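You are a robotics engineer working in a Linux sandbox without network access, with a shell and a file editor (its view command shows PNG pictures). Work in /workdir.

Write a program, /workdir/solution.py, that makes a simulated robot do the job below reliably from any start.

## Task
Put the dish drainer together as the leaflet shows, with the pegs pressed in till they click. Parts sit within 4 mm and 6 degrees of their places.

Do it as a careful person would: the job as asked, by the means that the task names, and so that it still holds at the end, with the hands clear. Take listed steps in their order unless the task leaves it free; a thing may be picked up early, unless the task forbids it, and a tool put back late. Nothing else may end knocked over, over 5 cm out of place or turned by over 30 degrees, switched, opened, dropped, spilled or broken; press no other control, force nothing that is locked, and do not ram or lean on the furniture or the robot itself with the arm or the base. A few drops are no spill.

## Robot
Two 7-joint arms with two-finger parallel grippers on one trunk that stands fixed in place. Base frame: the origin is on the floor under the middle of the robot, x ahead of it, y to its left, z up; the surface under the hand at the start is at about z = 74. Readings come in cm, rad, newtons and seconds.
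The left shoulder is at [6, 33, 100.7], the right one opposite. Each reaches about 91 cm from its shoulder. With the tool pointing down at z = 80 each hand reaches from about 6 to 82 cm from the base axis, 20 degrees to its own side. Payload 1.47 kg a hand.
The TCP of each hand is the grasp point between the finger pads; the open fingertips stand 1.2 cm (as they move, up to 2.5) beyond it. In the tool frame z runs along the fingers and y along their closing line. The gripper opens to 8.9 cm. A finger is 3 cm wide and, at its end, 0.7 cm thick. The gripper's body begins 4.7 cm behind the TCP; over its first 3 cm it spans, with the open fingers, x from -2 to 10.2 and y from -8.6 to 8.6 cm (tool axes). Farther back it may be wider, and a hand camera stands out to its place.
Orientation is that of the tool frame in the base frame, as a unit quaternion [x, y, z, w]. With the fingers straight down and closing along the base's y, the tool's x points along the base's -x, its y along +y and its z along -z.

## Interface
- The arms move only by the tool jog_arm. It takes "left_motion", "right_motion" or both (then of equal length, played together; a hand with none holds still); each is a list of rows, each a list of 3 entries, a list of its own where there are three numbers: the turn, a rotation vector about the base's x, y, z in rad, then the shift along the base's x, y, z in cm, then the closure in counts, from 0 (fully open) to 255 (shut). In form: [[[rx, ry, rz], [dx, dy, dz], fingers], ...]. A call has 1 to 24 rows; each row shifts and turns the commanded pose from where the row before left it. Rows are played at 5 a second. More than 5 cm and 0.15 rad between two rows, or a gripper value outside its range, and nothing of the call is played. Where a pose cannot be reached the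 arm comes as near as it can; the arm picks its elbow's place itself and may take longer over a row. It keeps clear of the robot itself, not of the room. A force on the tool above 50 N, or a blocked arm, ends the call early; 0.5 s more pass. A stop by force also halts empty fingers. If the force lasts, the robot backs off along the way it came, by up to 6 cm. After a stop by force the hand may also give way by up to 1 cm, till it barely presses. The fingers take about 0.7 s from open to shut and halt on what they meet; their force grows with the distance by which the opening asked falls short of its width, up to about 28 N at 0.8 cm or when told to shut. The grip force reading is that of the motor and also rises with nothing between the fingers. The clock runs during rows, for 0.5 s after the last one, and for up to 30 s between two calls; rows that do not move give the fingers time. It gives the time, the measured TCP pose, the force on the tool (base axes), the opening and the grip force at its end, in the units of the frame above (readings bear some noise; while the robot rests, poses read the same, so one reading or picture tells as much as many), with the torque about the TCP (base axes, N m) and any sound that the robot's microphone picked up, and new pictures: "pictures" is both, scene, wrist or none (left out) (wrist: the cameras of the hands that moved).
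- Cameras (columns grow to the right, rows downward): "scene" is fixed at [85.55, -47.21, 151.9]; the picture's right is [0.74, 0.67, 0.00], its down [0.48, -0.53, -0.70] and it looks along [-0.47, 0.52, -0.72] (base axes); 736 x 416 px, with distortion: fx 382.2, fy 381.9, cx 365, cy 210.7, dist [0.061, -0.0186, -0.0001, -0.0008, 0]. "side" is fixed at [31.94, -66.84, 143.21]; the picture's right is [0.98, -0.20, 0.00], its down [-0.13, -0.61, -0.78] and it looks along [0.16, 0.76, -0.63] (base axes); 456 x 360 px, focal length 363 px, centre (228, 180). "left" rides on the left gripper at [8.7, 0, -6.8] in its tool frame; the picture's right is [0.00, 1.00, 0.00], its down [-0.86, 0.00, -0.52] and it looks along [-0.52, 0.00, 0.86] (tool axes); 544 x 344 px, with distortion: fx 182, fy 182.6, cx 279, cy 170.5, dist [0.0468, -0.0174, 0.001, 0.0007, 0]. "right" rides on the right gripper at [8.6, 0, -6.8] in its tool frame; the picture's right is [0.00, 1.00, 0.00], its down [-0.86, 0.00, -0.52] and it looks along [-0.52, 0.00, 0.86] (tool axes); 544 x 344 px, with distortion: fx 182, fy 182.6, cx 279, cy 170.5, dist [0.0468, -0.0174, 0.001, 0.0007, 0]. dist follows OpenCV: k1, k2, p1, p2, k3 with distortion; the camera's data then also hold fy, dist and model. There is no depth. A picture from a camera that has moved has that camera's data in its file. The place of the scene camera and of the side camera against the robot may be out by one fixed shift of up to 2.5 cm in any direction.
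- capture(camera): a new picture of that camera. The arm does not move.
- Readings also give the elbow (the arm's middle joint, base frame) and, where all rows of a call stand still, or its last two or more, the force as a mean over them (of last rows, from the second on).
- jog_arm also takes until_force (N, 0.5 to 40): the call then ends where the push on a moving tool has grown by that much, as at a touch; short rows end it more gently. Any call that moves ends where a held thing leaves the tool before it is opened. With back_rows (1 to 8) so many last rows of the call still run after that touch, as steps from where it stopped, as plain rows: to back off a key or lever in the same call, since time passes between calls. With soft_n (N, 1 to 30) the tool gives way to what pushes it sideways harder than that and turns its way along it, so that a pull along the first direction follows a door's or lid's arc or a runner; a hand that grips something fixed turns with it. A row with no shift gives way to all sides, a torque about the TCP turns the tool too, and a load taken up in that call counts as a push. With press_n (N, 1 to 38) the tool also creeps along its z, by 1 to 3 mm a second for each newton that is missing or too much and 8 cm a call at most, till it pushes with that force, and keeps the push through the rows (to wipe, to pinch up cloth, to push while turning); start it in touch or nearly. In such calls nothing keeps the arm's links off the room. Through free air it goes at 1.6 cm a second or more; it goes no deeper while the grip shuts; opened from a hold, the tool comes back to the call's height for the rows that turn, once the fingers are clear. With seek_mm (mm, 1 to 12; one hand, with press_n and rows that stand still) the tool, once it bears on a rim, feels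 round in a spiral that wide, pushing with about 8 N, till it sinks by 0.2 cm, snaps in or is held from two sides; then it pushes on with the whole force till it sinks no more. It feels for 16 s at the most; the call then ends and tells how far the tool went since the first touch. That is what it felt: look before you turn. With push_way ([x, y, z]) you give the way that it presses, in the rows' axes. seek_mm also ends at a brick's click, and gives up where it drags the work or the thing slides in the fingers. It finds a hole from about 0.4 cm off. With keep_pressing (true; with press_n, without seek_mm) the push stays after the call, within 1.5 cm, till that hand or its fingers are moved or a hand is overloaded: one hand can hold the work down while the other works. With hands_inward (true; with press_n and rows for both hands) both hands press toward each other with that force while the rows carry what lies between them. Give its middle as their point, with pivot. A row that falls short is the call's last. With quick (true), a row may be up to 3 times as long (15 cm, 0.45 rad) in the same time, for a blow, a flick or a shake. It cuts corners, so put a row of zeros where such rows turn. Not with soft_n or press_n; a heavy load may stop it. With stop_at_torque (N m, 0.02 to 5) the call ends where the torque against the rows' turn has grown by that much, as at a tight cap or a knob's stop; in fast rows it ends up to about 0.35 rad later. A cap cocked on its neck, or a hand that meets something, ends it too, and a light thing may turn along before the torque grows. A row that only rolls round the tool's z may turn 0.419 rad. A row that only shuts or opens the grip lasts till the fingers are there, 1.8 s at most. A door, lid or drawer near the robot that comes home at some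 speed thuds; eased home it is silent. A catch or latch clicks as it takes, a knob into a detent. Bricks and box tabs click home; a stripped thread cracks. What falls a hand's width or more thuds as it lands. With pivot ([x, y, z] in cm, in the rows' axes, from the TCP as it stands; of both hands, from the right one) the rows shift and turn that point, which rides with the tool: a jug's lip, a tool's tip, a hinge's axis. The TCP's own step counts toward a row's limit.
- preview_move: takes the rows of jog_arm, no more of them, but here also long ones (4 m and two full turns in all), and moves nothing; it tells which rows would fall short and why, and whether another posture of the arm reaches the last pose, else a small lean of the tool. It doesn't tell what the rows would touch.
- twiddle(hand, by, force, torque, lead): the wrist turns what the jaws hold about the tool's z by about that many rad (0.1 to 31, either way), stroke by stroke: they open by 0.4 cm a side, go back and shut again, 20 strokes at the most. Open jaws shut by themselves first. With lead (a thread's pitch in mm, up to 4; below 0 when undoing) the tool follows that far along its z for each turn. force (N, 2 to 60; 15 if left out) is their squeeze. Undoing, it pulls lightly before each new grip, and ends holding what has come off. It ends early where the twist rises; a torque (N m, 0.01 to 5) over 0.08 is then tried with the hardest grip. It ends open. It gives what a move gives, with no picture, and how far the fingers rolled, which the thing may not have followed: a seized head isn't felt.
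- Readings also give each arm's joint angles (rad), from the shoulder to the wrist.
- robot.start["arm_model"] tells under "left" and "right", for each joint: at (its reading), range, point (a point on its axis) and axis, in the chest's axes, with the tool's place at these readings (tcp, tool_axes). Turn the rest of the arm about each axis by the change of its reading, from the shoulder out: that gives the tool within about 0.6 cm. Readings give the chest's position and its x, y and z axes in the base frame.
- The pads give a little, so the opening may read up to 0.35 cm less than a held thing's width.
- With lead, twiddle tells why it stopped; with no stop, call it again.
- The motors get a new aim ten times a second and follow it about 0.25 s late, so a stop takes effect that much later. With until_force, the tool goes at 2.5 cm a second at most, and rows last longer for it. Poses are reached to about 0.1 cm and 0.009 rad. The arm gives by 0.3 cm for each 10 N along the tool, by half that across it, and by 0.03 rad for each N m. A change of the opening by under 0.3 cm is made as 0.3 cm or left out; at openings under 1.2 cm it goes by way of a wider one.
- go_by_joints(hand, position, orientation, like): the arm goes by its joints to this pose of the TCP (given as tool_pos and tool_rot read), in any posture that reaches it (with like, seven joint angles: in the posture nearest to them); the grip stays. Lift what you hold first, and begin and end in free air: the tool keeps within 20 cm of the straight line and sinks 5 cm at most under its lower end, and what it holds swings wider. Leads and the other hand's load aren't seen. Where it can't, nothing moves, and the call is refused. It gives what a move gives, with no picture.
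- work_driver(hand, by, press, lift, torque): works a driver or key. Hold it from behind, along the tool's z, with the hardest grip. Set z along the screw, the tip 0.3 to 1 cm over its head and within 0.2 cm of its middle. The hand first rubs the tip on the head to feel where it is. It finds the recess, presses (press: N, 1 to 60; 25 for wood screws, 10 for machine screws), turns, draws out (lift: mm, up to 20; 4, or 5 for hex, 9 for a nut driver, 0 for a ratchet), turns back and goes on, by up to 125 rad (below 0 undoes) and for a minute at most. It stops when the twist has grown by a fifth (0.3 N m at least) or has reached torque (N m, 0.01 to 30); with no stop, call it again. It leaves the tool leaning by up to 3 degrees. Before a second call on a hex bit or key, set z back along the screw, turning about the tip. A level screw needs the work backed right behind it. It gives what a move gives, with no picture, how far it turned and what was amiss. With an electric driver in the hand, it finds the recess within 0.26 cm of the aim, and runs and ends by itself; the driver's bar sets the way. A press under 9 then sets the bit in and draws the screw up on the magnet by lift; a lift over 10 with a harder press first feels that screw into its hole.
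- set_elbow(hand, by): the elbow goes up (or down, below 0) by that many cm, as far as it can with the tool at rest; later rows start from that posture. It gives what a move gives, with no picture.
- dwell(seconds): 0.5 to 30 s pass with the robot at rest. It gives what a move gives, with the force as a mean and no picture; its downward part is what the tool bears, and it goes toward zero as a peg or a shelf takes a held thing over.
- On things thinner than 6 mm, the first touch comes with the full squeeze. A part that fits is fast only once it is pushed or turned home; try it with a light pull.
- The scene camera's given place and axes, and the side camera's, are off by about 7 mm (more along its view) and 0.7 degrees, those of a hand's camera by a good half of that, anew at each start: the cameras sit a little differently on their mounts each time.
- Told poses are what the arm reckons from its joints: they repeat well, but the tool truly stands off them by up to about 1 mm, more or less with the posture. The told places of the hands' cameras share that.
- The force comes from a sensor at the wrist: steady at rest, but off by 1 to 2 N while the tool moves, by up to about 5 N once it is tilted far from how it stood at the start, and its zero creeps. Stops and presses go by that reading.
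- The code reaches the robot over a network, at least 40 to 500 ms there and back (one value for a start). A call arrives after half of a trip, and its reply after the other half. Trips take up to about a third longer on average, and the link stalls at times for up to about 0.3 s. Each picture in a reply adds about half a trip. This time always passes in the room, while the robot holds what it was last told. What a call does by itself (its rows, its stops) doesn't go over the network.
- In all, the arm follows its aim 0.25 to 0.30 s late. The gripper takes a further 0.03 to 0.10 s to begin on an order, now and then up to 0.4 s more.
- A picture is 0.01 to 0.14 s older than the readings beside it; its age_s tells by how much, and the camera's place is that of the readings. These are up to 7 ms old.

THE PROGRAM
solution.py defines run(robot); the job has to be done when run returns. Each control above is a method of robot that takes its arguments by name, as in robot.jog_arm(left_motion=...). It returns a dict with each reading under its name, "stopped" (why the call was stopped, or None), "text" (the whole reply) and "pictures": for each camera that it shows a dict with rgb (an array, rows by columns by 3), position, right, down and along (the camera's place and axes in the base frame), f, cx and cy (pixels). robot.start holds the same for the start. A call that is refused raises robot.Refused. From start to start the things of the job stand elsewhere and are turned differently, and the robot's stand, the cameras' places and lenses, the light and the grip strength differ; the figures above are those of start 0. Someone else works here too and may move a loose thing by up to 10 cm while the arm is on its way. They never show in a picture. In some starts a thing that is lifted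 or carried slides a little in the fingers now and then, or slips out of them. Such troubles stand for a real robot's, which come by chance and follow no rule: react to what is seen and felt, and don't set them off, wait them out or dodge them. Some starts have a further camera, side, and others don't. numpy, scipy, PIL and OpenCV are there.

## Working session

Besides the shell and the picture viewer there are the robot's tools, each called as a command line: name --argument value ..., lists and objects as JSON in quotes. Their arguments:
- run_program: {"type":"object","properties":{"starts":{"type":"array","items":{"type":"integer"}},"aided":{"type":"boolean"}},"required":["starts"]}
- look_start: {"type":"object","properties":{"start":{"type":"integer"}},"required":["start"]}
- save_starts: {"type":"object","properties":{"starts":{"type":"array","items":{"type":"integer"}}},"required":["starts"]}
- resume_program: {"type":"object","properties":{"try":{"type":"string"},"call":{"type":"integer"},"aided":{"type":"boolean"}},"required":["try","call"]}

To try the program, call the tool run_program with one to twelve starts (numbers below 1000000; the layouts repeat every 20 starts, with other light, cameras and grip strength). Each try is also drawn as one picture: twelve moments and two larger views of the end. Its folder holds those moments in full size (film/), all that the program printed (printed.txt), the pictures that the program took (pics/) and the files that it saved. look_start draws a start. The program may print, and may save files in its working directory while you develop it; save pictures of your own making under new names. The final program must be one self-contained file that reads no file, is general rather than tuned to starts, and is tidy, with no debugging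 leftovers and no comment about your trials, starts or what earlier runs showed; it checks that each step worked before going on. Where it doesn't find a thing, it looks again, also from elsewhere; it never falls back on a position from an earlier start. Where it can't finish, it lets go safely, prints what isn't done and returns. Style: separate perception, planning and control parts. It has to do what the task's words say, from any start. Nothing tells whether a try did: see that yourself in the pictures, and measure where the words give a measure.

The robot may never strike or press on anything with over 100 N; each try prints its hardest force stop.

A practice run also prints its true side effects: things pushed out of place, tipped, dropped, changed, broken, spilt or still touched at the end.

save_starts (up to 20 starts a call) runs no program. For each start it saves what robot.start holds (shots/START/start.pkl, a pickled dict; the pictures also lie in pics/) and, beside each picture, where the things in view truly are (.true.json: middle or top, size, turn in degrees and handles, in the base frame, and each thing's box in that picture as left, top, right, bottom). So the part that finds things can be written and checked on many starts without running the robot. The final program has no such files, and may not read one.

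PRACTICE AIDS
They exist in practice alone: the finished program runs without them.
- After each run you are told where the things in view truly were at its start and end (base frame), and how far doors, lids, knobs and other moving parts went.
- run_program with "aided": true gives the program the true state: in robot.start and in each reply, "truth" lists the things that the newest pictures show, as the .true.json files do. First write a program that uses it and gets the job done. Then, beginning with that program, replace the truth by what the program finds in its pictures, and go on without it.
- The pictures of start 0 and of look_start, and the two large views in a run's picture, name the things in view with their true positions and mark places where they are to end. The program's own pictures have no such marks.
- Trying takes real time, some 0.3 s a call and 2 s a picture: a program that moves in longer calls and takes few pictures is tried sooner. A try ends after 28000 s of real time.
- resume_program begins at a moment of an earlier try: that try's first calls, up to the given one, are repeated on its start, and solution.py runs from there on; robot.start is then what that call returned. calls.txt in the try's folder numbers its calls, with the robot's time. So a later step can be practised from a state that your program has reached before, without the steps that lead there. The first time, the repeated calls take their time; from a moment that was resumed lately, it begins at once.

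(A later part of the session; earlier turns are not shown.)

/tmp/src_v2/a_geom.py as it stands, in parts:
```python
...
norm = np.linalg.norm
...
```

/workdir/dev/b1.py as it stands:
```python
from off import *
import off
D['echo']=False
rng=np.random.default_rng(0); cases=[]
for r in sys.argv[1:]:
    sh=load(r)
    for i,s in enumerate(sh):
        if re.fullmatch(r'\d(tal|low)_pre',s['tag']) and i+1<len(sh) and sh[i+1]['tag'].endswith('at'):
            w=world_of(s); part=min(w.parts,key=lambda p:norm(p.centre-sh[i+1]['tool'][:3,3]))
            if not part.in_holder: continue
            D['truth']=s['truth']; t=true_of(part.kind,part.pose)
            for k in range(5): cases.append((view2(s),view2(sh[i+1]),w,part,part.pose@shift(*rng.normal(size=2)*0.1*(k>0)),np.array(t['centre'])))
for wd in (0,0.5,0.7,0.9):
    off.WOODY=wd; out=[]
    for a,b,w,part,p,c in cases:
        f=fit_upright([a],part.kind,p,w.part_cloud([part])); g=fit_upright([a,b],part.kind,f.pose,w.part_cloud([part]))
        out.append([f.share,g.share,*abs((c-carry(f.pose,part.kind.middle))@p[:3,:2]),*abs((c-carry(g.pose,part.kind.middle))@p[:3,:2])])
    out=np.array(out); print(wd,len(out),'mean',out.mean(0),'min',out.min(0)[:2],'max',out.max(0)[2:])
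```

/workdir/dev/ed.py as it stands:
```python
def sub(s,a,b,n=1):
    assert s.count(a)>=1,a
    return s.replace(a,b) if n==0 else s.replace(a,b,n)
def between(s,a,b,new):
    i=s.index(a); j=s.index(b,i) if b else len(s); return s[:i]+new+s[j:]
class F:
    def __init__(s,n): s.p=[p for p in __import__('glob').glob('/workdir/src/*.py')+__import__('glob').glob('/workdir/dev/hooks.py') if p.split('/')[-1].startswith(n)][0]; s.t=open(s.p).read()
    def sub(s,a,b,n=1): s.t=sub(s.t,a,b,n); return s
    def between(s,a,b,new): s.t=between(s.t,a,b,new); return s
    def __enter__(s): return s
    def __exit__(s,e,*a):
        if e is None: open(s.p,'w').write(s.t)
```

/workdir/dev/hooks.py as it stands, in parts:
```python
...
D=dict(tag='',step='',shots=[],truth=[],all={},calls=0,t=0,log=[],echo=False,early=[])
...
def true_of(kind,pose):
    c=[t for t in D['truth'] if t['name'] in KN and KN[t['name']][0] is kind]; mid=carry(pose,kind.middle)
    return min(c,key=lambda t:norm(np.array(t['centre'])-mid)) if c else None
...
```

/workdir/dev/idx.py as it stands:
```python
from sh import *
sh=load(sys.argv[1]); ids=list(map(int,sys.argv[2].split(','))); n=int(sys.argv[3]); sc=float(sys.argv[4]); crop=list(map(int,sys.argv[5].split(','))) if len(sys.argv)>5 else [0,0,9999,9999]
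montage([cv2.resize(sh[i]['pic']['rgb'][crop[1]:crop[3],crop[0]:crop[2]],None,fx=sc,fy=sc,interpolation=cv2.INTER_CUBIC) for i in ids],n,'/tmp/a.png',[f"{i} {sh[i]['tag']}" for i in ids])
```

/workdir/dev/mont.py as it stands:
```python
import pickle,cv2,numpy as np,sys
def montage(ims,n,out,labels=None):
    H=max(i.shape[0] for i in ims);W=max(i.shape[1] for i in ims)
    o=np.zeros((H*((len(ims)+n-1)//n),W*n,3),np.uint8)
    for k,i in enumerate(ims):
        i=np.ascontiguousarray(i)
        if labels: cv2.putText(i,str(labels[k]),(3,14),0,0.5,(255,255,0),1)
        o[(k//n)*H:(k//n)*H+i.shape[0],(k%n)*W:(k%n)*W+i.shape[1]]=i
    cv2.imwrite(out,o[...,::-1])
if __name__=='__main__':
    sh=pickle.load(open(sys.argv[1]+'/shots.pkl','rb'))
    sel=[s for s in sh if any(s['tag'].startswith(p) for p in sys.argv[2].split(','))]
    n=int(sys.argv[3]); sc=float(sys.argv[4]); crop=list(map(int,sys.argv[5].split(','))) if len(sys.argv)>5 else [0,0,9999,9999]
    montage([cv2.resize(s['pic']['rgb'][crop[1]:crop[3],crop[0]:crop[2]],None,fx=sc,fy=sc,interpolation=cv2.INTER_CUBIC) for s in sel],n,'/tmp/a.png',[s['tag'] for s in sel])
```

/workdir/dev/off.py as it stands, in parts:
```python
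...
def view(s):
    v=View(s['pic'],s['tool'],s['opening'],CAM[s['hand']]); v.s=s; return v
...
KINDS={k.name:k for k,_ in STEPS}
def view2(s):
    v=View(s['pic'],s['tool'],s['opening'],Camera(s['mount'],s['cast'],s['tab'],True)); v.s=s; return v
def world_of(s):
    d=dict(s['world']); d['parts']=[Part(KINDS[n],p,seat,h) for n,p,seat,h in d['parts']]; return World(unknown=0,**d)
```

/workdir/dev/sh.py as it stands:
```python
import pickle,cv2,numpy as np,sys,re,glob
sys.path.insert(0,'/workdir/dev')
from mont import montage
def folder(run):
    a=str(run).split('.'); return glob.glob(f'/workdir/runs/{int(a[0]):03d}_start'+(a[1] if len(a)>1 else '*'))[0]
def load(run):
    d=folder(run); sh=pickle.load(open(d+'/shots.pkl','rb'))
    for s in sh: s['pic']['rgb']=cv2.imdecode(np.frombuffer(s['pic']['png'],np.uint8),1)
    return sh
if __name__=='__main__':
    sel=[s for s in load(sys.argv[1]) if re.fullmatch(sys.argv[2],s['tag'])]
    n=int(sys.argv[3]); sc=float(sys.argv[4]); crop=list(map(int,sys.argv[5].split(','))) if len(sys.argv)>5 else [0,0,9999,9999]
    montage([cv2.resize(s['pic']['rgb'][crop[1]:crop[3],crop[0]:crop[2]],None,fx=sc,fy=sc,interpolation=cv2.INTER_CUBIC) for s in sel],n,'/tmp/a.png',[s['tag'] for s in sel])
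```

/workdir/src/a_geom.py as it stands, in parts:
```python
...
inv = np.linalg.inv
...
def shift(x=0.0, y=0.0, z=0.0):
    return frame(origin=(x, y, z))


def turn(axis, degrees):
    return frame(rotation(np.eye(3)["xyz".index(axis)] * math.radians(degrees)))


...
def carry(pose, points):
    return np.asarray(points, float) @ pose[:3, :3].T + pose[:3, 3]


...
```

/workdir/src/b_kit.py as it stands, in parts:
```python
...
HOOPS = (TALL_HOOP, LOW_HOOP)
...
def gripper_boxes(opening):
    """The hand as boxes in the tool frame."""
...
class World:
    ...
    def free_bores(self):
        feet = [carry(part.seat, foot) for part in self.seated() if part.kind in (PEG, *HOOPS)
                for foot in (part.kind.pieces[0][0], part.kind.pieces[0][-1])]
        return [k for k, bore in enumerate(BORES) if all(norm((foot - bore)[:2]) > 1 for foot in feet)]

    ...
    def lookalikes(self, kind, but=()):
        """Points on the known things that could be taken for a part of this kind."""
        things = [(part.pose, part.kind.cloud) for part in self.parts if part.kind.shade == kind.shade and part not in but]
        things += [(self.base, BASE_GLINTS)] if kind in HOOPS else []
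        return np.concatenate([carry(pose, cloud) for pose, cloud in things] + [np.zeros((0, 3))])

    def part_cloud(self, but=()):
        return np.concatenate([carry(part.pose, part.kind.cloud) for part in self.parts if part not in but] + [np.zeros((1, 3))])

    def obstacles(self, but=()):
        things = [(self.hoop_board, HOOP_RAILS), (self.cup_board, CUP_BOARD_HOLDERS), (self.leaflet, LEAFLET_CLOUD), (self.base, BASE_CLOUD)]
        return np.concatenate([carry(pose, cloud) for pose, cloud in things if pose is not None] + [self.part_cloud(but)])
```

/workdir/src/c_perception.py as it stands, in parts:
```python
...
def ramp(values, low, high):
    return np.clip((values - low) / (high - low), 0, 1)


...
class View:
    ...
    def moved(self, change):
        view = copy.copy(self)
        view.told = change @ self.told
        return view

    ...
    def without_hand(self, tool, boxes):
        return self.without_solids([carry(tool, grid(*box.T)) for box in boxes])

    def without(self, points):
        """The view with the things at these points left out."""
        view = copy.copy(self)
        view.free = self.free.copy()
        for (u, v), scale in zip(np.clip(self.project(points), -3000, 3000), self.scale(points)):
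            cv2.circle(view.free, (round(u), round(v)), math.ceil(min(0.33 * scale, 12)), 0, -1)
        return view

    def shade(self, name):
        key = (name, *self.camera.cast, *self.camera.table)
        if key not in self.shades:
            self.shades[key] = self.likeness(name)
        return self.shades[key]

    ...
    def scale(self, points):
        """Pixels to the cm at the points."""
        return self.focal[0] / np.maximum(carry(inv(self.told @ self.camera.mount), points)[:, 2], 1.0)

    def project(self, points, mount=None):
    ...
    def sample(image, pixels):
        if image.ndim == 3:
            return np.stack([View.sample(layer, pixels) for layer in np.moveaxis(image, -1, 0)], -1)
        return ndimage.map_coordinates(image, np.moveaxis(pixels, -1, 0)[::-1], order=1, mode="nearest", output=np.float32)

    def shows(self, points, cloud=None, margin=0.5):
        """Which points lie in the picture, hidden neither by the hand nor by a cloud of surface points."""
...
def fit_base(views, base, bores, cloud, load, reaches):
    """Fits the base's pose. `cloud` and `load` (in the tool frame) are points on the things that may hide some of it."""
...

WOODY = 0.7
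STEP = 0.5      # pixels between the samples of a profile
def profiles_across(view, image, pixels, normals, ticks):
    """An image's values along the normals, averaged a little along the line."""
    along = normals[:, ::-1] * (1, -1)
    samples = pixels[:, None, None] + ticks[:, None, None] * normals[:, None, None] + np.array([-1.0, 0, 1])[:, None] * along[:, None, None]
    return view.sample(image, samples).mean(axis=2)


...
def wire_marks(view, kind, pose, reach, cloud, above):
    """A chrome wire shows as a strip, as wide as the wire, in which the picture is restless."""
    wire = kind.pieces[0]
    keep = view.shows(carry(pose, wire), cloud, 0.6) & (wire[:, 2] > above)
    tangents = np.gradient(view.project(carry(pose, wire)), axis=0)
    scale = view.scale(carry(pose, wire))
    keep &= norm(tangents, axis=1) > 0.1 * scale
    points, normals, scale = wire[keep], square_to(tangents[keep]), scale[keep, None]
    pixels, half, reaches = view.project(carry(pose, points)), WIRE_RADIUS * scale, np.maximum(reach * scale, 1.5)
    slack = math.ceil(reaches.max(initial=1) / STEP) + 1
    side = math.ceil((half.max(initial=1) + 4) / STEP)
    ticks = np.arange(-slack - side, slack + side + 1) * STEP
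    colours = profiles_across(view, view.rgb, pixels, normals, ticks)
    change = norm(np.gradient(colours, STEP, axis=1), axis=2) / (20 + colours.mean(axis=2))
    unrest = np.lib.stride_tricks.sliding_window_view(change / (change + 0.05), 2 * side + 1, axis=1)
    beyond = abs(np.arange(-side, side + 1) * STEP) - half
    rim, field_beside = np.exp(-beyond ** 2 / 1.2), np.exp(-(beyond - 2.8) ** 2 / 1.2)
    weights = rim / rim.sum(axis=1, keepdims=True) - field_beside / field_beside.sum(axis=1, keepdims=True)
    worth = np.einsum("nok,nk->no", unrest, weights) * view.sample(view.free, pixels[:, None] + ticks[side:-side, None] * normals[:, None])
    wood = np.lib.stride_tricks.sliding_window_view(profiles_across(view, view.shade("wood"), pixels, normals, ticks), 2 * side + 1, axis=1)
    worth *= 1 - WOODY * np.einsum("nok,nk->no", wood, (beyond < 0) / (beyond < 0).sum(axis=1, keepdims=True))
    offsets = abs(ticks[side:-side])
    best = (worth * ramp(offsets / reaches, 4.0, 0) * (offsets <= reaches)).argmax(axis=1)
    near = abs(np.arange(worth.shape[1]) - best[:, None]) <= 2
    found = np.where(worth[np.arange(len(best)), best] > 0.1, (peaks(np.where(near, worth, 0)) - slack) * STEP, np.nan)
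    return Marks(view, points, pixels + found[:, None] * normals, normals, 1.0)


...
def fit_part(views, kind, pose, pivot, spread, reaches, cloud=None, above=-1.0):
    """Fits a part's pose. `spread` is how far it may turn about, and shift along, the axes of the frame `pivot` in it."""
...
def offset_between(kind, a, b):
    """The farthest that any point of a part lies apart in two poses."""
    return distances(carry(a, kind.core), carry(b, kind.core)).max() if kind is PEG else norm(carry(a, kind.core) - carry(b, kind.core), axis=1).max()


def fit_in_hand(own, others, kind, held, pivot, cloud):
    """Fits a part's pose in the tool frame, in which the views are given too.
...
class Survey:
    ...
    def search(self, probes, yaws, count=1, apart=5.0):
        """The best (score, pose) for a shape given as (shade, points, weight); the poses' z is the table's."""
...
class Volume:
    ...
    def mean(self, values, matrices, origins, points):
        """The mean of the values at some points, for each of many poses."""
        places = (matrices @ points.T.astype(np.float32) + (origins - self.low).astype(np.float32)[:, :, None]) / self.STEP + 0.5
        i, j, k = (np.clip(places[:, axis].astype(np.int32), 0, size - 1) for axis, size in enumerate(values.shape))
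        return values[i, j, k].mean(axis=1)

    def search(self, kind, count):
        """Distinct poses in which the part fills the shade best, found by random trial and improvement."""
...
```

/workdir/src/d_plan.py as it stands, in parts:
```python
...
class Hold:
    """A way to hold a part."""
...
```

View /tmp/a.png

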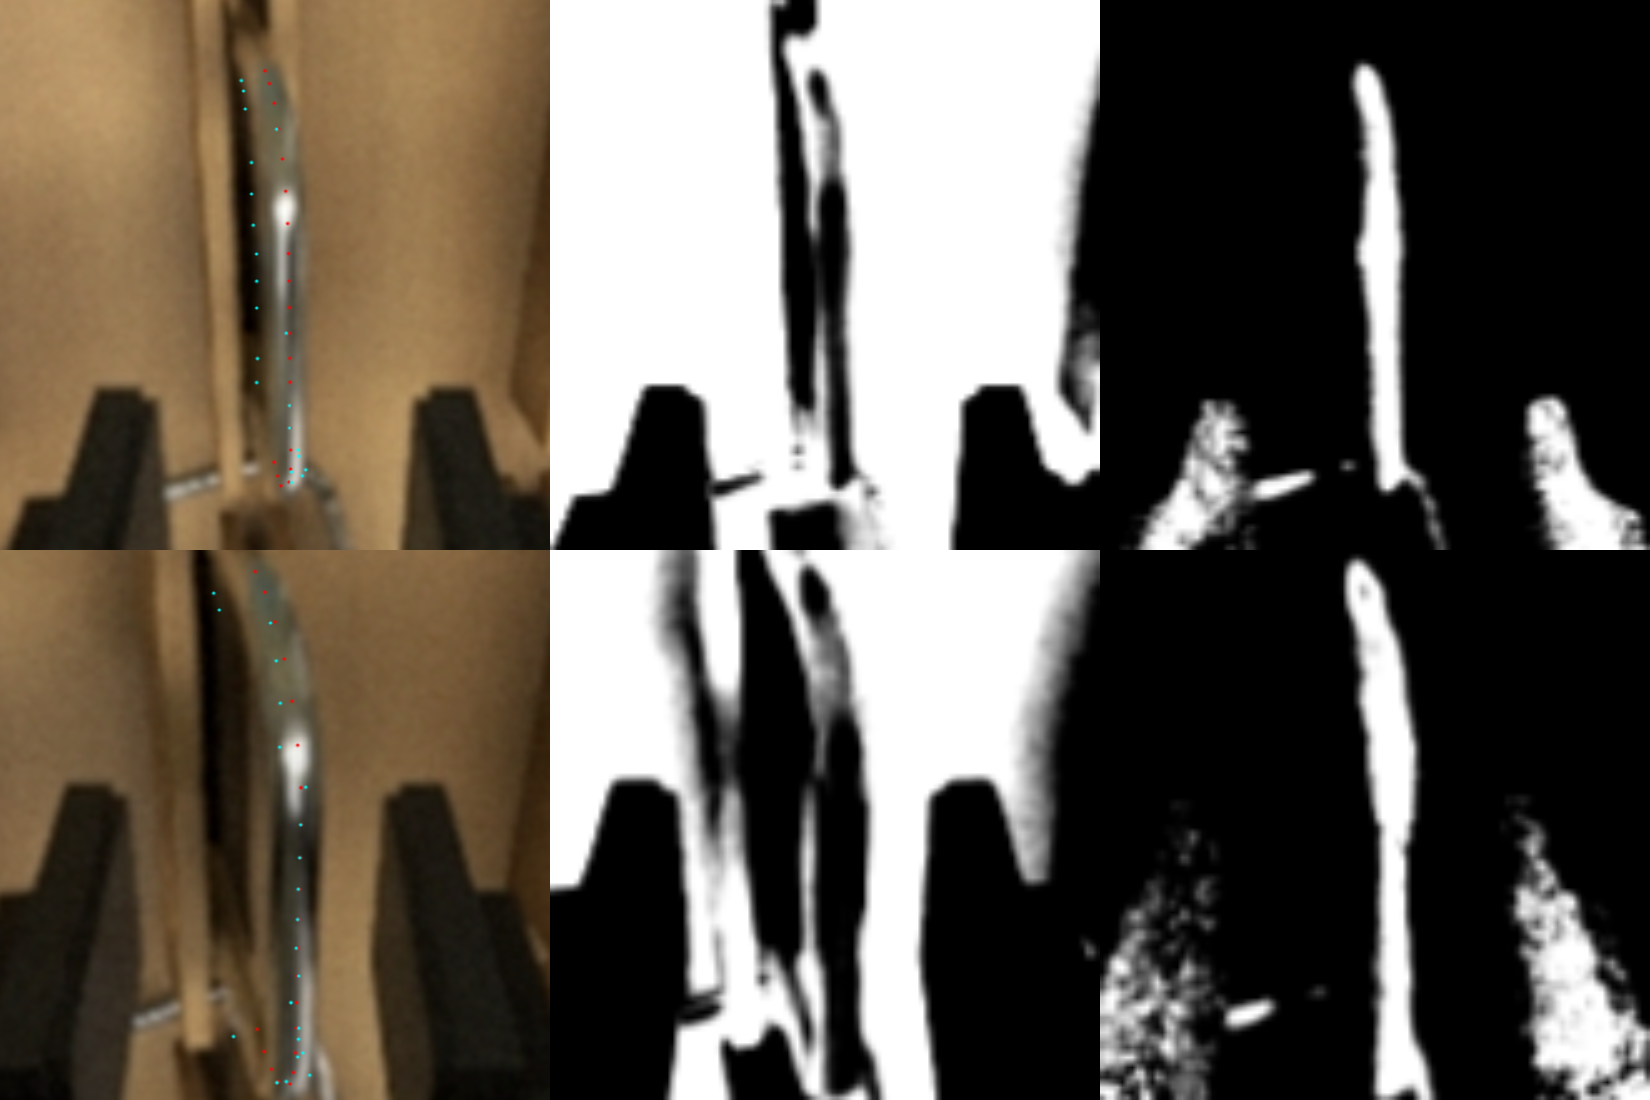

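```bash
cd /workdir; export OMP_NUM_THREADS=1; PYTHONPATH=dev python3 - <<'E'
from ed import *
with F('c_') as f:
    f.between('''    unrest = np.lib''','''    offsets = abs(ticks[side:-side])
    best =''','''    beyond = abs(np.arange(-side, side + 1) * STEP) - half
    inside, rim, beside = (weights / weights.sum(axis=1, keepdims=True)
                           for weights in (ramp(beyond, 0.5, -0.5), np.exp(-beyond ** 2 / 1.2), np.exp(-(beyond - 2.8) ** 2 / 1.2)))
    cues = ((change / (change + 0.05), rim - beside), (profiles_across(view, view.shade("metal"), pixels, normals, ticks), WOODY * (inside - beside)))
    worth = sum(np.einsum("nok,nk->no", np.lib.stride_tricks.sliding_window_view(rows, 2 * side + 1, axis=1), weights) for rows, weights in cues)
    worth *= view.sample(view.free, pixels[:, None] + ticks[side:-side, None] * normals[:, None])
''')
    f.sub("in which the picture is restless.","in which the picture is restless and has the colour of metal.")
E
cd dev; sed -i 's/for wd in (0,0.5,0.7,0.9)/for wd in (0,0.15,0.3,0.6)/' b1.py; python3 b1.py 13.2 13.6
```

```text
0 60 mean [0.866 0.855 0.113 0.069 0.104 0.063] min [0.696 0.419] max [1.073 0.378 1.033 0.381]
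0.15 60 mean [0.86  0.877 0.091 0.054 0.082 0.048] min [0.696 0.674] max [0.251 0.141 0.194 0.136]
0.3 60 mean [0.851 0.868 0.094 0.057 0.082 0.049] min [0.655 0.698] max [0.244 0.161 0.207 0.145]
0.6 60 mean [0.84  0.841 0.097 0.058 0.086 0.052] min [0.655 0.651] max [0.244 0.197 0.207 0.183]
```

```bash
cd /workdir/dev; export OMP_NUM_THREADS=1; cat > b2.py <<'E'
from off import *
import off
D['echo']=False
def pairs(runs,pat='near|in'):
    out=[]
    for r in runs:
        sh=load(r)
        for i,s in enumerate(sh[:-1]):
            if re.search(f'_R*({pat})$',s['tag']) and s['held'] is not None and sh[i+1]['hand']!=s['hand'] and sh[i+1]['tag']==s['tag']:
                w=world_of(s); k=KINDS[s['kind']]; D['truth']=s['truth']+sh[i+1]['truth']; t=true_of(k,s['tool']@s['held'])
                if t is None: continue
                v=view2(sh[i+1]).without_hand(s['tool'],gripper_boxes(s['opening'])); v.tool=s['tool']
                f=fit_base([v],w.base,w.free_bores(),w.part_cloud(),carry(s['held'],k.cloud),(0.5,0.25))
                if f.share>0.5 and f.matched>30: v=v.moved(w.base@inv(f.pose))
                it=inv(s['tool']); hold=Hold(inv(s['held']),np.array(k.hold,float),k.width,0,True)
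                out.append((r+s['tag'],view2(s).moved(it),[v.without(w.lookalikes(k)).moved(it)],k,s['held'],hold.pivot(k),carry(it,w.obstacles()),carry(it,t['centre'])))
    return out
if __name__=='__main__':
  P=pairs(sys.argv[1:])
  for wd in (0,0.15,0.3):
    off.WOODY=wd; o=[]
    for n,own,others,k,held,pivot,cloud,c in P:
        if k in HOOPS:
            a=fit_part([own],k,held,pivot,(0.012, 0.012, 0.003, 0.06, 0.05, 0.05),(0.25,0.2),cloud); b=fit_part([own,*others],k,held,pivot,(0.1, 0.1, 0.003, 0.6, 0.05, 0.5),(0.4,0.3,0.2),cloud)
            o.append([a.share,b.share,offset_between(k,a.pose,held),offset_between(k,b.pose,held)])
    o=np.array(o); print(wd,len(o),o.mean(0),o.min(0),o.max(0))
E
python3 b2.py 13.2 13.6
```

```text
0 20 [0.838 0.835 0.073 0.299] [0.63  0.684 0.02  0.052] [1.    1.    0.166 0.59 ]
0.15 20 [0.835 0.832 0.072 0.302] [0.593 0.684 0.02  0.033] [1.    1.    0.168 0.622]
0.3 20 [0.809 0.821 0.071 0.297] [0.576 0.684 0.024 0.105] [0.966 0.941 0.165 0.559]
```

```bash
cd /workdir/dev; export OMP_NUM_THREADS=1; sed -i 's/^WOODY = 0.7/WOODY = 0.15/' ../src/c_perception.py; cat > b3.py <<'E'
from b2 import *
P=pairs(sys.argv[1:]); rng=np.random.default_rng(0); rows=[]
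def grab(held,k,*fits): D['f']=fits
off.dbg_fits=grab
for n,own,others,k,held,pivot,cloud,c in P:
    foot=np.array([[0,0,0.]]) if k not in HOOPS else k.pieces[0][[0,-1]]
    for s in (0,0.35,0.6,1.1):
        a=rng.uniform(0,6.28); prior=held@pivot@shift(s*np.cos(a),0,s*np.sin(a))@turn('y',rng.normal()*2*(s>0))@inv(pivot)
        fit_in_hand(own,others,k,prior,pivot,cloud); e,u,b=D['f']
        def err(f): d=carry(inv(held)@f.pose,foot)-foot; return norm(d[:,:2],axis=1).max(),abs(d[:,2]).max()
        rows.append((n,k.name,s,u.matched,u.sought,b.matched,b.sought,offset_between(k,b.pose,e.pose),*err(e),*err(b)))
pickle.dump(rows,open('/tmp/b3_'+sys.argv[1]+'.pkl','wb'))
E
(python3 b3.py 13.2 & python3 b3.py 13.6; wait); cat > b4.py <<'E'
import pickle,glob,numpy as np
rows=[r for f in glob.glob('/tmp/b3_*.pkl') for r in pickle.load(open(f,'rb'))]
for k in dict.fromkeys(r[1] for r in rows):
    print(k)
    for s in (0,0.35,0.6,1.1):
        print('  ',s,' '.join(f"{r[0][-2:]}:{r[5]-r[3]:+d}/{r[5]/max(r[6],1)-r[3]/max(r[4],1):.2f}({r[8]:.1f},{r[9]:.1f}>{r[10]:.1f},{r[11]:.1f})".replace('0.','.') for r in rows if r[1]==k and r[2]==s))
E
python3 b4.py
```

```text
spout
   0 ar:+13/.12(.0,.0>.2,.2) in:+35/.31(.2,.1>.2,1.3) in:+2/.01(.1,.0>.0,.0) in:-3/.04(.0,.0>.1,.6) in:+19/.18(.1,.0>.4,.5) in:+11/-.02(.1,.0>.4,1.0) ar:+8/.08(.0,.0>.1,.1) in:+0/.00(.0,.0>.1,.1) ar:-3/-.04(.0,.0>.1,.0) in:+8/.02(.1,.0>.4,.2)
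   0.35 ar:-2/-.00(.1,.0>.2,.3) in:+32/.29(.1,.4>.3,1.3) in:+21/.20(.1,.4>.1,.0) in:+7/.06(.1,.1>.0,.0) in:+10/.11(.3,.3>.4,.6) in:+5/.09(.1,.0>.2,.2) ar:+34/.32(.0,.4>.1,.1) in:+1/.02(.1,.2>.1,.1) ar:-1/-.01(.0,.0>.1,.0) in:+2/.03(.4,.2>.4,.2)
   0.6 ar:+6/.05(.3,.4>.2,.3) in:+42/.38(.2,.5>.3,1.3) in:+30/.27(.5,.0>.1,.0) in:+48/.43(.3,.5>.0,.0) in:-1/.01(.4,.4>.4,.6) in:+6/.05(.3,.4>.2,.2) ar:+25/.23(.2,.4>.1,.1) in:+8/.13(.2,.4>.1,.1) ar:+28/.22(.4,.3>.0,.0) in:+7/.05(.5,.3>.4,.2)
   1.1 ar:+99/.88(.8,.5>.2,.3) in:+42/.36(.2,1.1>.3,1.3) in:+73/.65(.7,.8>.0,.0) in:+70/.60(.6,.9>.0,.0) in:+44/.35(.5,.8>.0,.7) in:+49/.49(.6,.9>.2,.2) ar:+58/.65(.2,1.1>.1,.1) in:+57/.66(1.1,.2>.1,.1) ar:+99/.75(.6,.8>.1,.0) in:+61/.51(.1,1.1>.4,.2)
tall hoop
   0 ar:+0/.01(.1,.0>.1,.1) in:-1/.01(.0,.0>.7,.2) ar:+16/.21(.1,.1>.3,.6) in:+2/.01(.1,.0>.5,.1) ar:+3/.03(.1,.0>.1,.1) in:+0/.00(.0,.0>.0,.1) ar:+1/.02(.1,.0>.1,.3) in:+10/.10(.1,.0>.1,.2) ar:+1/.02(.2,.0>.2,.2) in:+5/.05(.1,.0>.1,.1) ar:+3/.02(.0,.0>.2,.2) in:-1/-.00(.1,.0>.3,.2) ar:+1/.02(.0,.0>.1,.0) in:-2/.00(.1,.0>.4,.1) ar:+1/.05(.0,.0>.1,.2) in:+4/.05(.1,.0>.3,.1)
   0.35 ar:+21/.26(.5,.5>.1,.1) in:+15/.23(.3,.1>.4,.1) ar:+23/.42(.7,.2>.3,.6) in:+10/.23(.8,.4>.3,.1) ar:+18/.22(.2,.3>.1,.1) in:+32/.45(.8,.4>.1,.1) ar:+15/.15(.2,.3>.0,.2) in:+20/.27(.7,.3>.1,.2) ar:-1/-.00(.3,.5>.2,.3) in:+24/.43(.3,.1>.7,.2) ar:+10/.04(.2,.1>.2,.2) in:+5/.21(.1,.3>.3,.2) ar:+4/.08(.2,.5>.1,.0) in:+4/.01(.3,.4>.4,.2) ar:+10/.18(.4,.5>.1,.2) in:+4/.08(.2,.1>.2,.3)
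   0.6 ar:+32/.36(1.1,.8>.2,.1) in:+18/.28(.8,.6>.7,.1) ar:+30/.53(1.0,.5>.3,.5) in:+16/.44(1.2,.4>.6,.1) ar:+41/.58(1.1,.3>.1,.1) in:+36/.52(.8,.2>.1,.1) ar:+35/.43(.5,.3>.1,.1) in:+8/.04(.5,.8>.1,.1) ar:+37/.54(1.0,.3>.2,.2) in:+7/.16(.1,.5>.3,.2) ar:+29/.37(.7,.1>.1,.1) in:+11/.21(.5,.4>.4,.3) ar:+18/.29(.6,.5>.1,.1) in:+5/.08(.8,.5>.0,.3) ar:+17/.26(1.2,.8>.1,.2) in:+13/.30(1.0,.7>.3,.5)
   1.1 ar:+48/.57(.5,.9>.1,.1) in:+23/.42(1.2,.5>.7,.1) ar:+29/.48(.5,1.1>.3,.5) in:+10/.27(.8,.3>.6,.1) ar:+25/.46(.8,1.1>.1,.1) in:+35/.53(.6,.8>.1,.1) ar:+33/.47(.9,1.1>.0,.1) in:+17/.25(.7,.8>.1,.2) ar:+38/.57(.4,1.0>.2,.1) in:+26/.52(.7,1.0>.3,.2) ar:+37/.55(1.4,.6>.1,.1) in:+22/.35(.9,1.3>1.8,1.6) ar:+7/.04(.5,1.0>.1,.9) in:+21/.37(.6,.7>.2,1.1) ar:+19/.27(.5,.9>.1,.1) in:+17/.31(1.2,.5>.3,.6)
low hoop
   0 ar:+3/.03(.0,.0>.1,.3) in:-1/.03(.0,.0>.5,.4) ar:-2/-.05(.1,.0>.7,.5) in:+4/.22(.0,.0>.5,.3)
   0.35 ar:+6/.19(.4,.1>.1,.2) in:+4/.29(.7,.4>.4,.4) ar:+1/.11(.1,.3>.8,.7) in:+0/.05(.5,.3>.5,.4)
   0.6 ar:+9/.16(.7,.4>.1,.4) in:+13/.55(.9,.3>.4,.5) ar:+2/.27(.9,.2>1.1,.6) in:+4/.20(.7,.2>1.1,.8)
   1.1 ar:+10/.25(.5,1.1>.4,.7) in:+13/.54(.9,.2>.7,.5) ar:+5/.16(.6,1.1>.9,.9) in:+6/.33(.7,.7>.7,.4)
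cup
   0 ar:-3/-.03(.0,.0>.0,.0) in:+2/.03(.0,.0>.0,.0)
   0.35 ar:-3/.00(.1,.0>.0,.0) in:+9/.09(.2,.1>.0,.0)
   0.6 ar:+16/.19(.1,.1>.0,.0) in:+22/.27(.3,.4>.0,.0)
   1.1 ar:+41/.39(.2,1.0>.0,.0) in:+50/.60(.4,.8>.0,.0)
divider
   0 ar:+5/.02(.0,.0>.1,.0) in:+2/.21(.0,.0>.1,.2) in:+0/.29(.0,.0>.4,.0) in:+2/.12(.0,.0>.5,.1) in:+6/.35(.0,.0>.3,.1)
   0.35 ar:+41/.32(.5,.2>.2,.0) in:-3/.26(.8,.1>.7,.0) in:-3/-.10(.5,.1>.2,.1) in:+1/.27(.4,.3>.2,.4) in:+4/.29(.2,.0>.3,.1)
   0.6 ar:+26/.19(.1,.6>.1,.0) in:+6/.15(1.4,.2>.0,.1) in:+8/.48(1.2,.3>.1,.3) in:+0/.41(.6,.2>.7,.4) in:+2/.32(.1,.6>.2,.6)
   1.1 ar:+39/.38(.2,1.1>.2,.0) in:+1/.25(.8,.9>.3,.3) in:+8/.26(.8,.1>1.1,.4) in:+11/.10(.9,.8>1.7,.6) in:+3/.30(.5,1.1>.6,.7)
peg
   0 ar:+0/.00(.0,.1>.0,.0) in:-3/-.06(.1,.0>.1,.2) ar:+3/.03(.0,.0>.2,.2) in:+13/.18(.2,.0>.2,.2) ar:+2/.00(.0,.0>.0,.0) in:+0/.05(.2,.0>.3,.1)
   0.35 ar:+2/.06(.1,.2>.0,.0) in:+4/.06(.1,.2>.1,.2) ar:+2/.01(.2,.2>.2,.2) in:+15/.26(.4,.1>.2,.2) ar:+13/.14(.0,.3>.0,.0) in:-1/.07(.2,.3>.3,.1)
   0.6 ar:+15/.23(.1,.5>.0,.0) in:+12/.18(.1,.4>.1,.1) ar:+44/.52(.6,.2>.2,.2) in:+13/.25(.2,.0>.2,.2) ar:+50/.59(1.0,.3>.0,.0) in:+3/.14(.1,.2>.3,.1)
   1.1 ar:+40/.55(1.0,.7>.0,.0) in:+29/.52(.6,.8>.1,.2) ar:+42/.57(.4,1.0>.2,.2) in:+13/.27(.3,.2>.2,.1) ar:+52/.67(1.2,.3>.0,.0) in:+31/.60(.9,.6>.3,.0)
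```

```bash
cd /workdir/dev; export OMP_NUM_THREADS=1; grep -h "held near\|side base\|watcher\| in \|seek" ../runs/013_start6/log.txt | cut -c1-250 | head -42; python3 idx.py 13.6 $(python3 - <<'E'
from sh import *
sh=load('13.6'); print(','.join([str(i) for i,s in enumerate(sh) if re.match(r'[012].*near',s['tag'])]+[str(i) for i,s in enumerate(sh) if re.match(r'0.*_in',s['tag'])][:3]))
E
) 3 1
```

```text
 watcher (array([66.2 , -5.59, 85.1 ]), 73)
  side base 96 99 [ 0.1   0.04 -0.07]
 held near 3.39 prior T d=[ 0.16 -0.16 -0.01] yaw=-0.1 tilt=2/0.3 | 72/79 [-0.01 -0.02  0.01] [-0.  -0.5] | 93/115 [-0.   -0.02  0.02] [-0.  -0.6] | 101/113 [ 0.1  -0.01  0.23] [-0.  -2.5] -> T d=[ 0.05 -0.14 -0.25] yaw=-0.1 tilt=2/2.6
 in [0 0] [ 0.01 -0.02  2.05] call 130
 in seek [-0.56 -0.22  1.52] call 131
 in push [-0.51 -0.23  0.76] call 132
  side base 95 98 [-0.37 -0.19 -0.07]
 held in 3.39 prior T d=[ 0.05 -0.13  0.24] yaw=0.1 tilt=23/0.7 | 36/79 [-0.25 -0.    0.08] [0. 0.] | 40/109 [-0.27 -0.    0.09] [0. 0.] | 75/110 [ 0.34 -0.05  1.24] [0. 6.] -> T d=[-0.18 -0.08 -1.03] yaw=0.1 tilt=23/6.6 BAD
 in [0.14 0.  ] [0.13 0.12 2.66] call 140
  side base 93 98 [-0.37 -0.19 -0.06]
 held in 3.39 prior T d=[-0.26 -0.03 -1.06] yaw=0.1 tilt=17/0.4 BAD | 57/80 [-0.05  0.02  0.  ] [ 0.  -0.1] | 71/111 [-0.05  0.03  0.  ] [ 0.  -0.1] | 72/109 [-0.06  0.02 -0.02] [0. 0.] -> T d=[-0.21 -0.06 -1.06] yaw=0.1 tilt=17/0.3 BAD
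 in [0.   0.14] [-0.01  0.09  2.71] call 150
  side base 96 98 [-0.37 -0.19 -0.06]
 held in 3.39 prior T d=[-0.2  -0.05 -1.11] yaw=0.1 tilt=17/0.3 BAD | 54/80 [-0.01 -0.   -0.01] [ 0. -0.] | 70/110 [-0.01 -0.   -0.  ] [ 0.  -0.1] | 68/98 [ 0.17 -0.   -0.65] [ 0.  14.2] -> T d=[-0.25 -0.05 -0.54] yaw=0.1 tilt=17/14.5 BAD
 in [-0.14  0.  ] [-0.07 -0.    2.71] call 161
  side base 92 98 [-0.37 -0.19 -0.06]
 held in 3.39 prior T d=[-0.22 -0.01 -0.51] yaw=0.0 tilt=2/0.1 BAD | 44/74 [-0.06  0.   -0.05] [0. 0.] | 51/96 [-0.06  0.   -0.04] [0. 0.] | 69/98 [-0.4   0.02 -0.55] [ 0.  -1.3] -> T d=[ 0.18 -0.03  0.04] yaw=-0.0 tilt=2/1.3
 in [ 0.   -0.14] [ 0.1  -0.1   2.06] call 172
 in push [ 0.12 -0.11  2.01] call 173
  side base 95 98 [-0.37 -0.18 -0.07]
 held in 3.39 prior T d=[ 0.14 -0.02 -0.01] yaw=-0.0 tilt=4/0.2 | 55/70 [-0.08 -0.05 -0.01] [0.  0.2] | 58/101 [-0.08 -0.05 -0.02] [0.  0.2] | 65/113 [ 0.04 -0.06  1.14] [ -0.1 -12.2] -> T d=[0.22 0.03 0.01] yaw=-0.1 tilt=4/0.2
 watcher (array([65.51, -5.79, 85.11]), 73)
  side base 98 99 [ 0.09  0.05 -0.07]
 held near 3.39 prior T d=[ 0.16 -0.08 -0.  ] yaw=-0.1 tilt=3/0.2 | 66/70 [ 0.    0.04 -0.02] [0. 0.] | 82/99 [ 0.02  0.04 -0.  ] [0.  0.1] | 88/99 [0.1  0.04 0.09] [0.  1.4] -> T d=[ 0.15 -0.12  0.02] yaw=-0.1 tilt=3/0.2
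 in [0 0] [-0.06  0.02  0.14] call 193
  side base 95 96 [ 0.09  0.04 -0.09]
 held in 3.39 prior T d=[ 0.2  -0.11  0.06] yaw=-0.1 tilt=3/0.1 | 55/69 [-0.04  0.02 -0.03] [ 0.  -0.1] | 61/87 [-0.04  0.02 -0.04] [ 0.  -0.1] | 61/87 [-0.08  0.03 -0.13] [0.  0.1] -> T d=[ 0.23 -0.13  0.09] yaw=-0.0 tilt=3/0.2
  side base 96 99 [ 0.1   0.05 -0.08]
 watcher (array([25.45,  1.19, 92.93]), 58)
  side base 93 106 [-0.16 -0.03 -0.  ]
 held near 0.55 prior T d=[0.   0.03 0.01] yaw=0.2 tilt=1/0.2 | 29/37 [0.02 0.03 0.  ] [ 0.3 -0.3] | 70/80 [ 0.04  0.03 -0.01] [ 0.3 -0.4] | 74/81 [ 0.06 -0.02 -0.08] [-0.6 -0.4] -> T d=[-0.02  0.    0.01] yaw=0.3 tilt=1/0.6
 in [0 0] [-0.02 -0.05  0.01] call 228
  side base 69 79 [-0.21 -0.02  0.04]
 held in 0.55 prior T d=[-0.03  0.14  0.01] yaw=0.3 tilt=1/0.1 | 24/33 [ 0.02  0.   -0.  ] [ 0.1 -0. ] | 50/60 [ 0.03  0.   -0.01] [ 0.1 -0.1] | 52/60 [-0.02  0.31  0.06] [ 4.2 -1.4] -> T d=[-0.06  0.14  0.01] yaw=0.4 tilt=1/0.1
  side base 97 111 [-0.18 -0.03  0.01]
 watcher (array([27.53,  5.36, 88.38]), 73)
  side base 66 80 [-0.21  0.04  0.03]
 held near 0.55 prior T d=[-0.02 -0.02  0.54] yaw=-0.1 tilt=1/0.1 BAD | 23/30 [-0.    0.01  0.01] [ 0.3 -0.4] | 39/58 [0.01 0.   0.02] [ 0.3 -0.5] | 55/62 [ 0.11 -0.01  0.35] [ 1.5 -2. ] -> T d=[-0.12 -0.01  0.2 ] yaw=0.7 tilt=1/2.5
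 in [0 0] [0.1  0.01 1.22] call 263
 in push [-0.01 -0.11 -0.04] call 264
  side base 63 79 [-0.26  0.07  0.06]
 held in 0.55 prior T d=[0.   0.14 0.16] yaw=1.2 tilt=1/0.6 | 26/33 [ 0.07  0.05 -0.02] [ 0.6 -0.1] | 37/47 [ 0.07  0.06 -0.02] [ 0.6 -0. ] | 42/50 [-0.1   0.25  0.08] [3.5 0.4] -> T d=[ 0.1  -0.1   0.09] yaw=1.2 tilt=1/3.5
```

View /tmp/a.png

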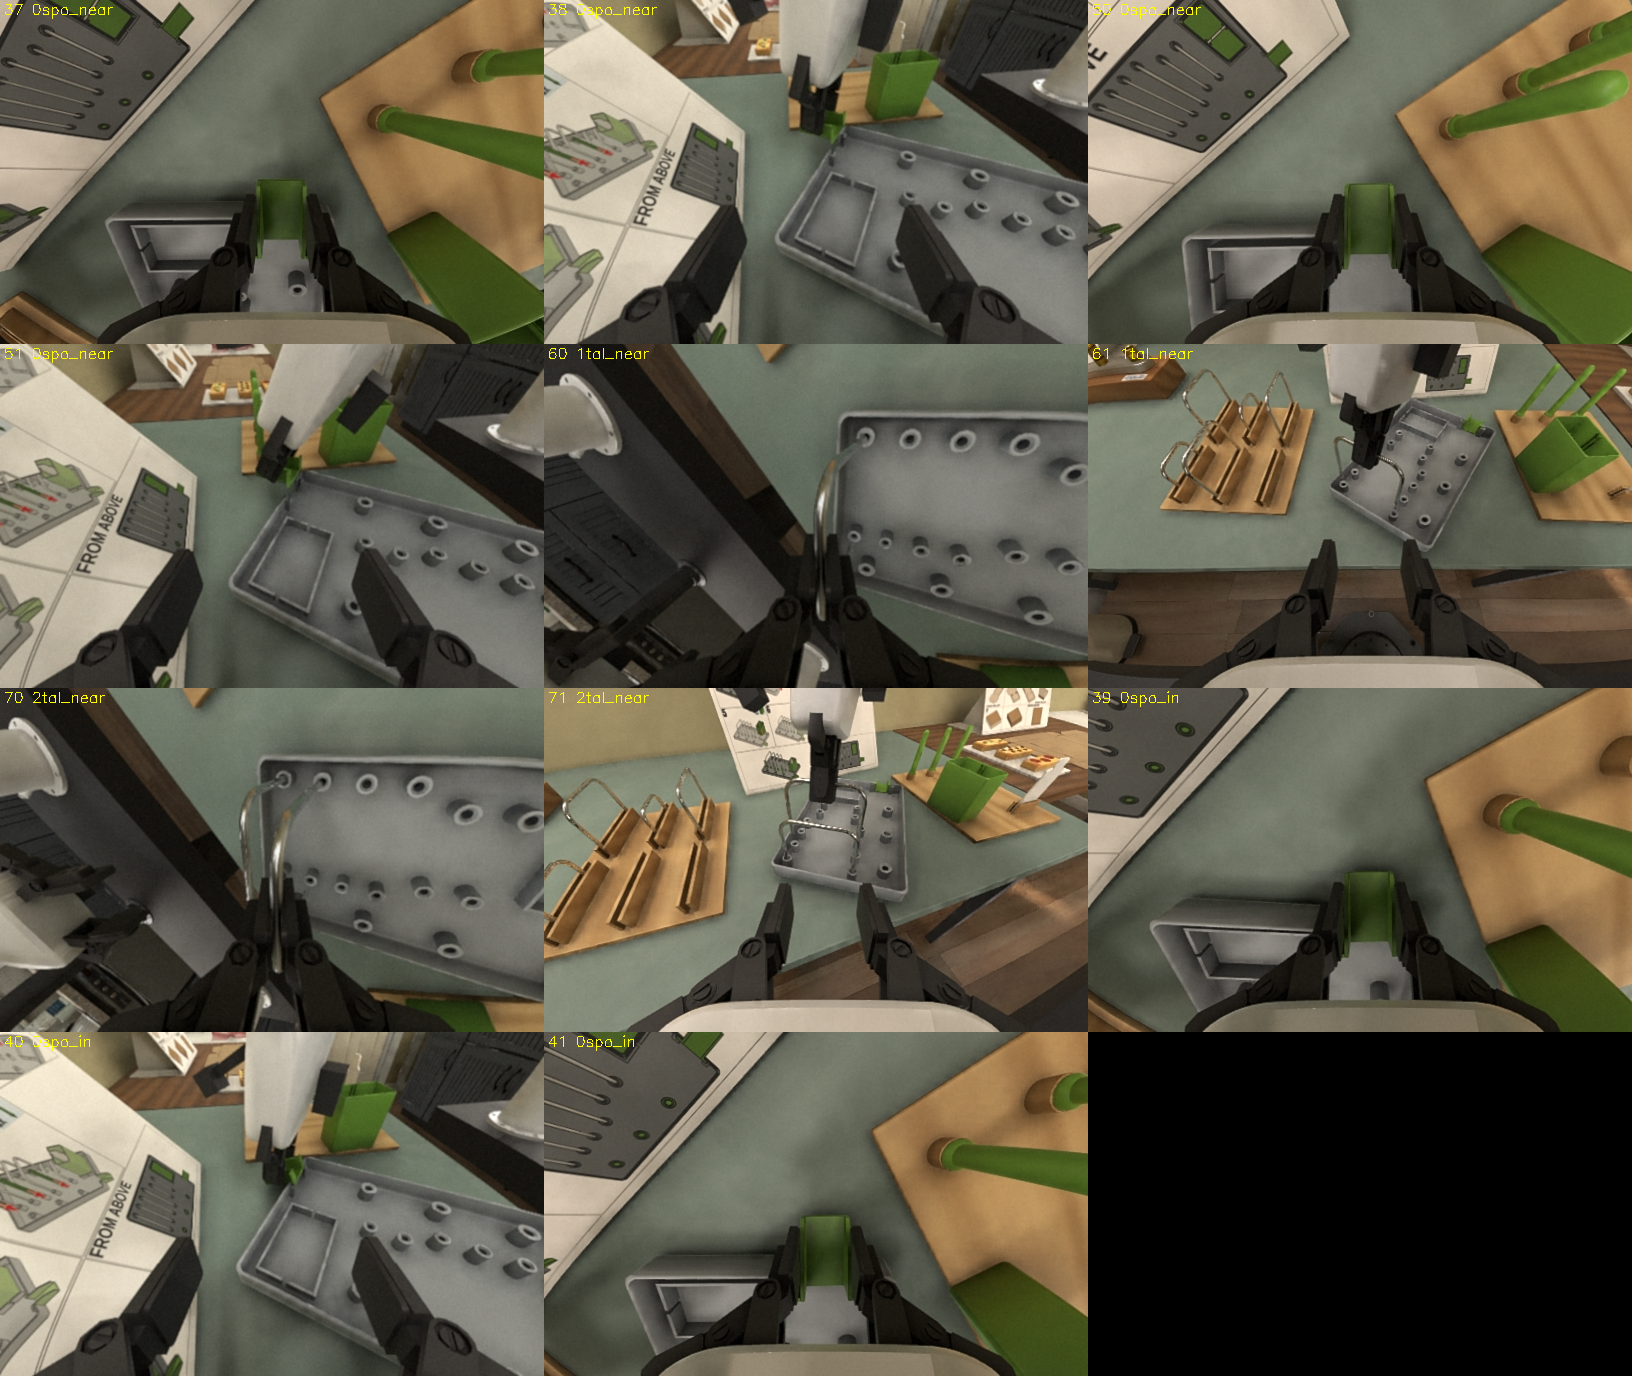

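```bash
cd /workdir/dev; export OMP_NUM_THREADS=1; python3 - <<'E'
from off import *
ims=[]
for r in ('13.6','13.2'):
  sh=load(r); base=[s for s in sh if s['world']][0]['world']['base']; fin={s['hand']:s for s in sh}
  c=[]
  for s in sh:
    if s['tag'] in('calib',) or re.search('^1tal_(hover|near)|^9peg_(near|out)',s['tag']):
        s2=dict(s,mount=fin[s['hand']]['mount']); v=view2(s2); b=s['world']['base'] if s['world'] else base; p=carry(b,[(15.6,-5.5,2)])
        if v.shows(p)[0]: c.append((v.scale(p)[0],s['tag'],v,p))
  for k,t,v,p in sorted(c,key=lambda e:-e[0])[:8]:
    u=v.project(p)[0]; n=int(9*k); ims.append(cv2.resize(cv2.getRectSubPix(v.s['pic']['rgb'],(n,n),tuple(map(float,u))),(380,380),interpolation=cv2.INTER_CUBIC))
montage(ims,4,'/tmp/a.png')
E
```

```text
(no output)
```

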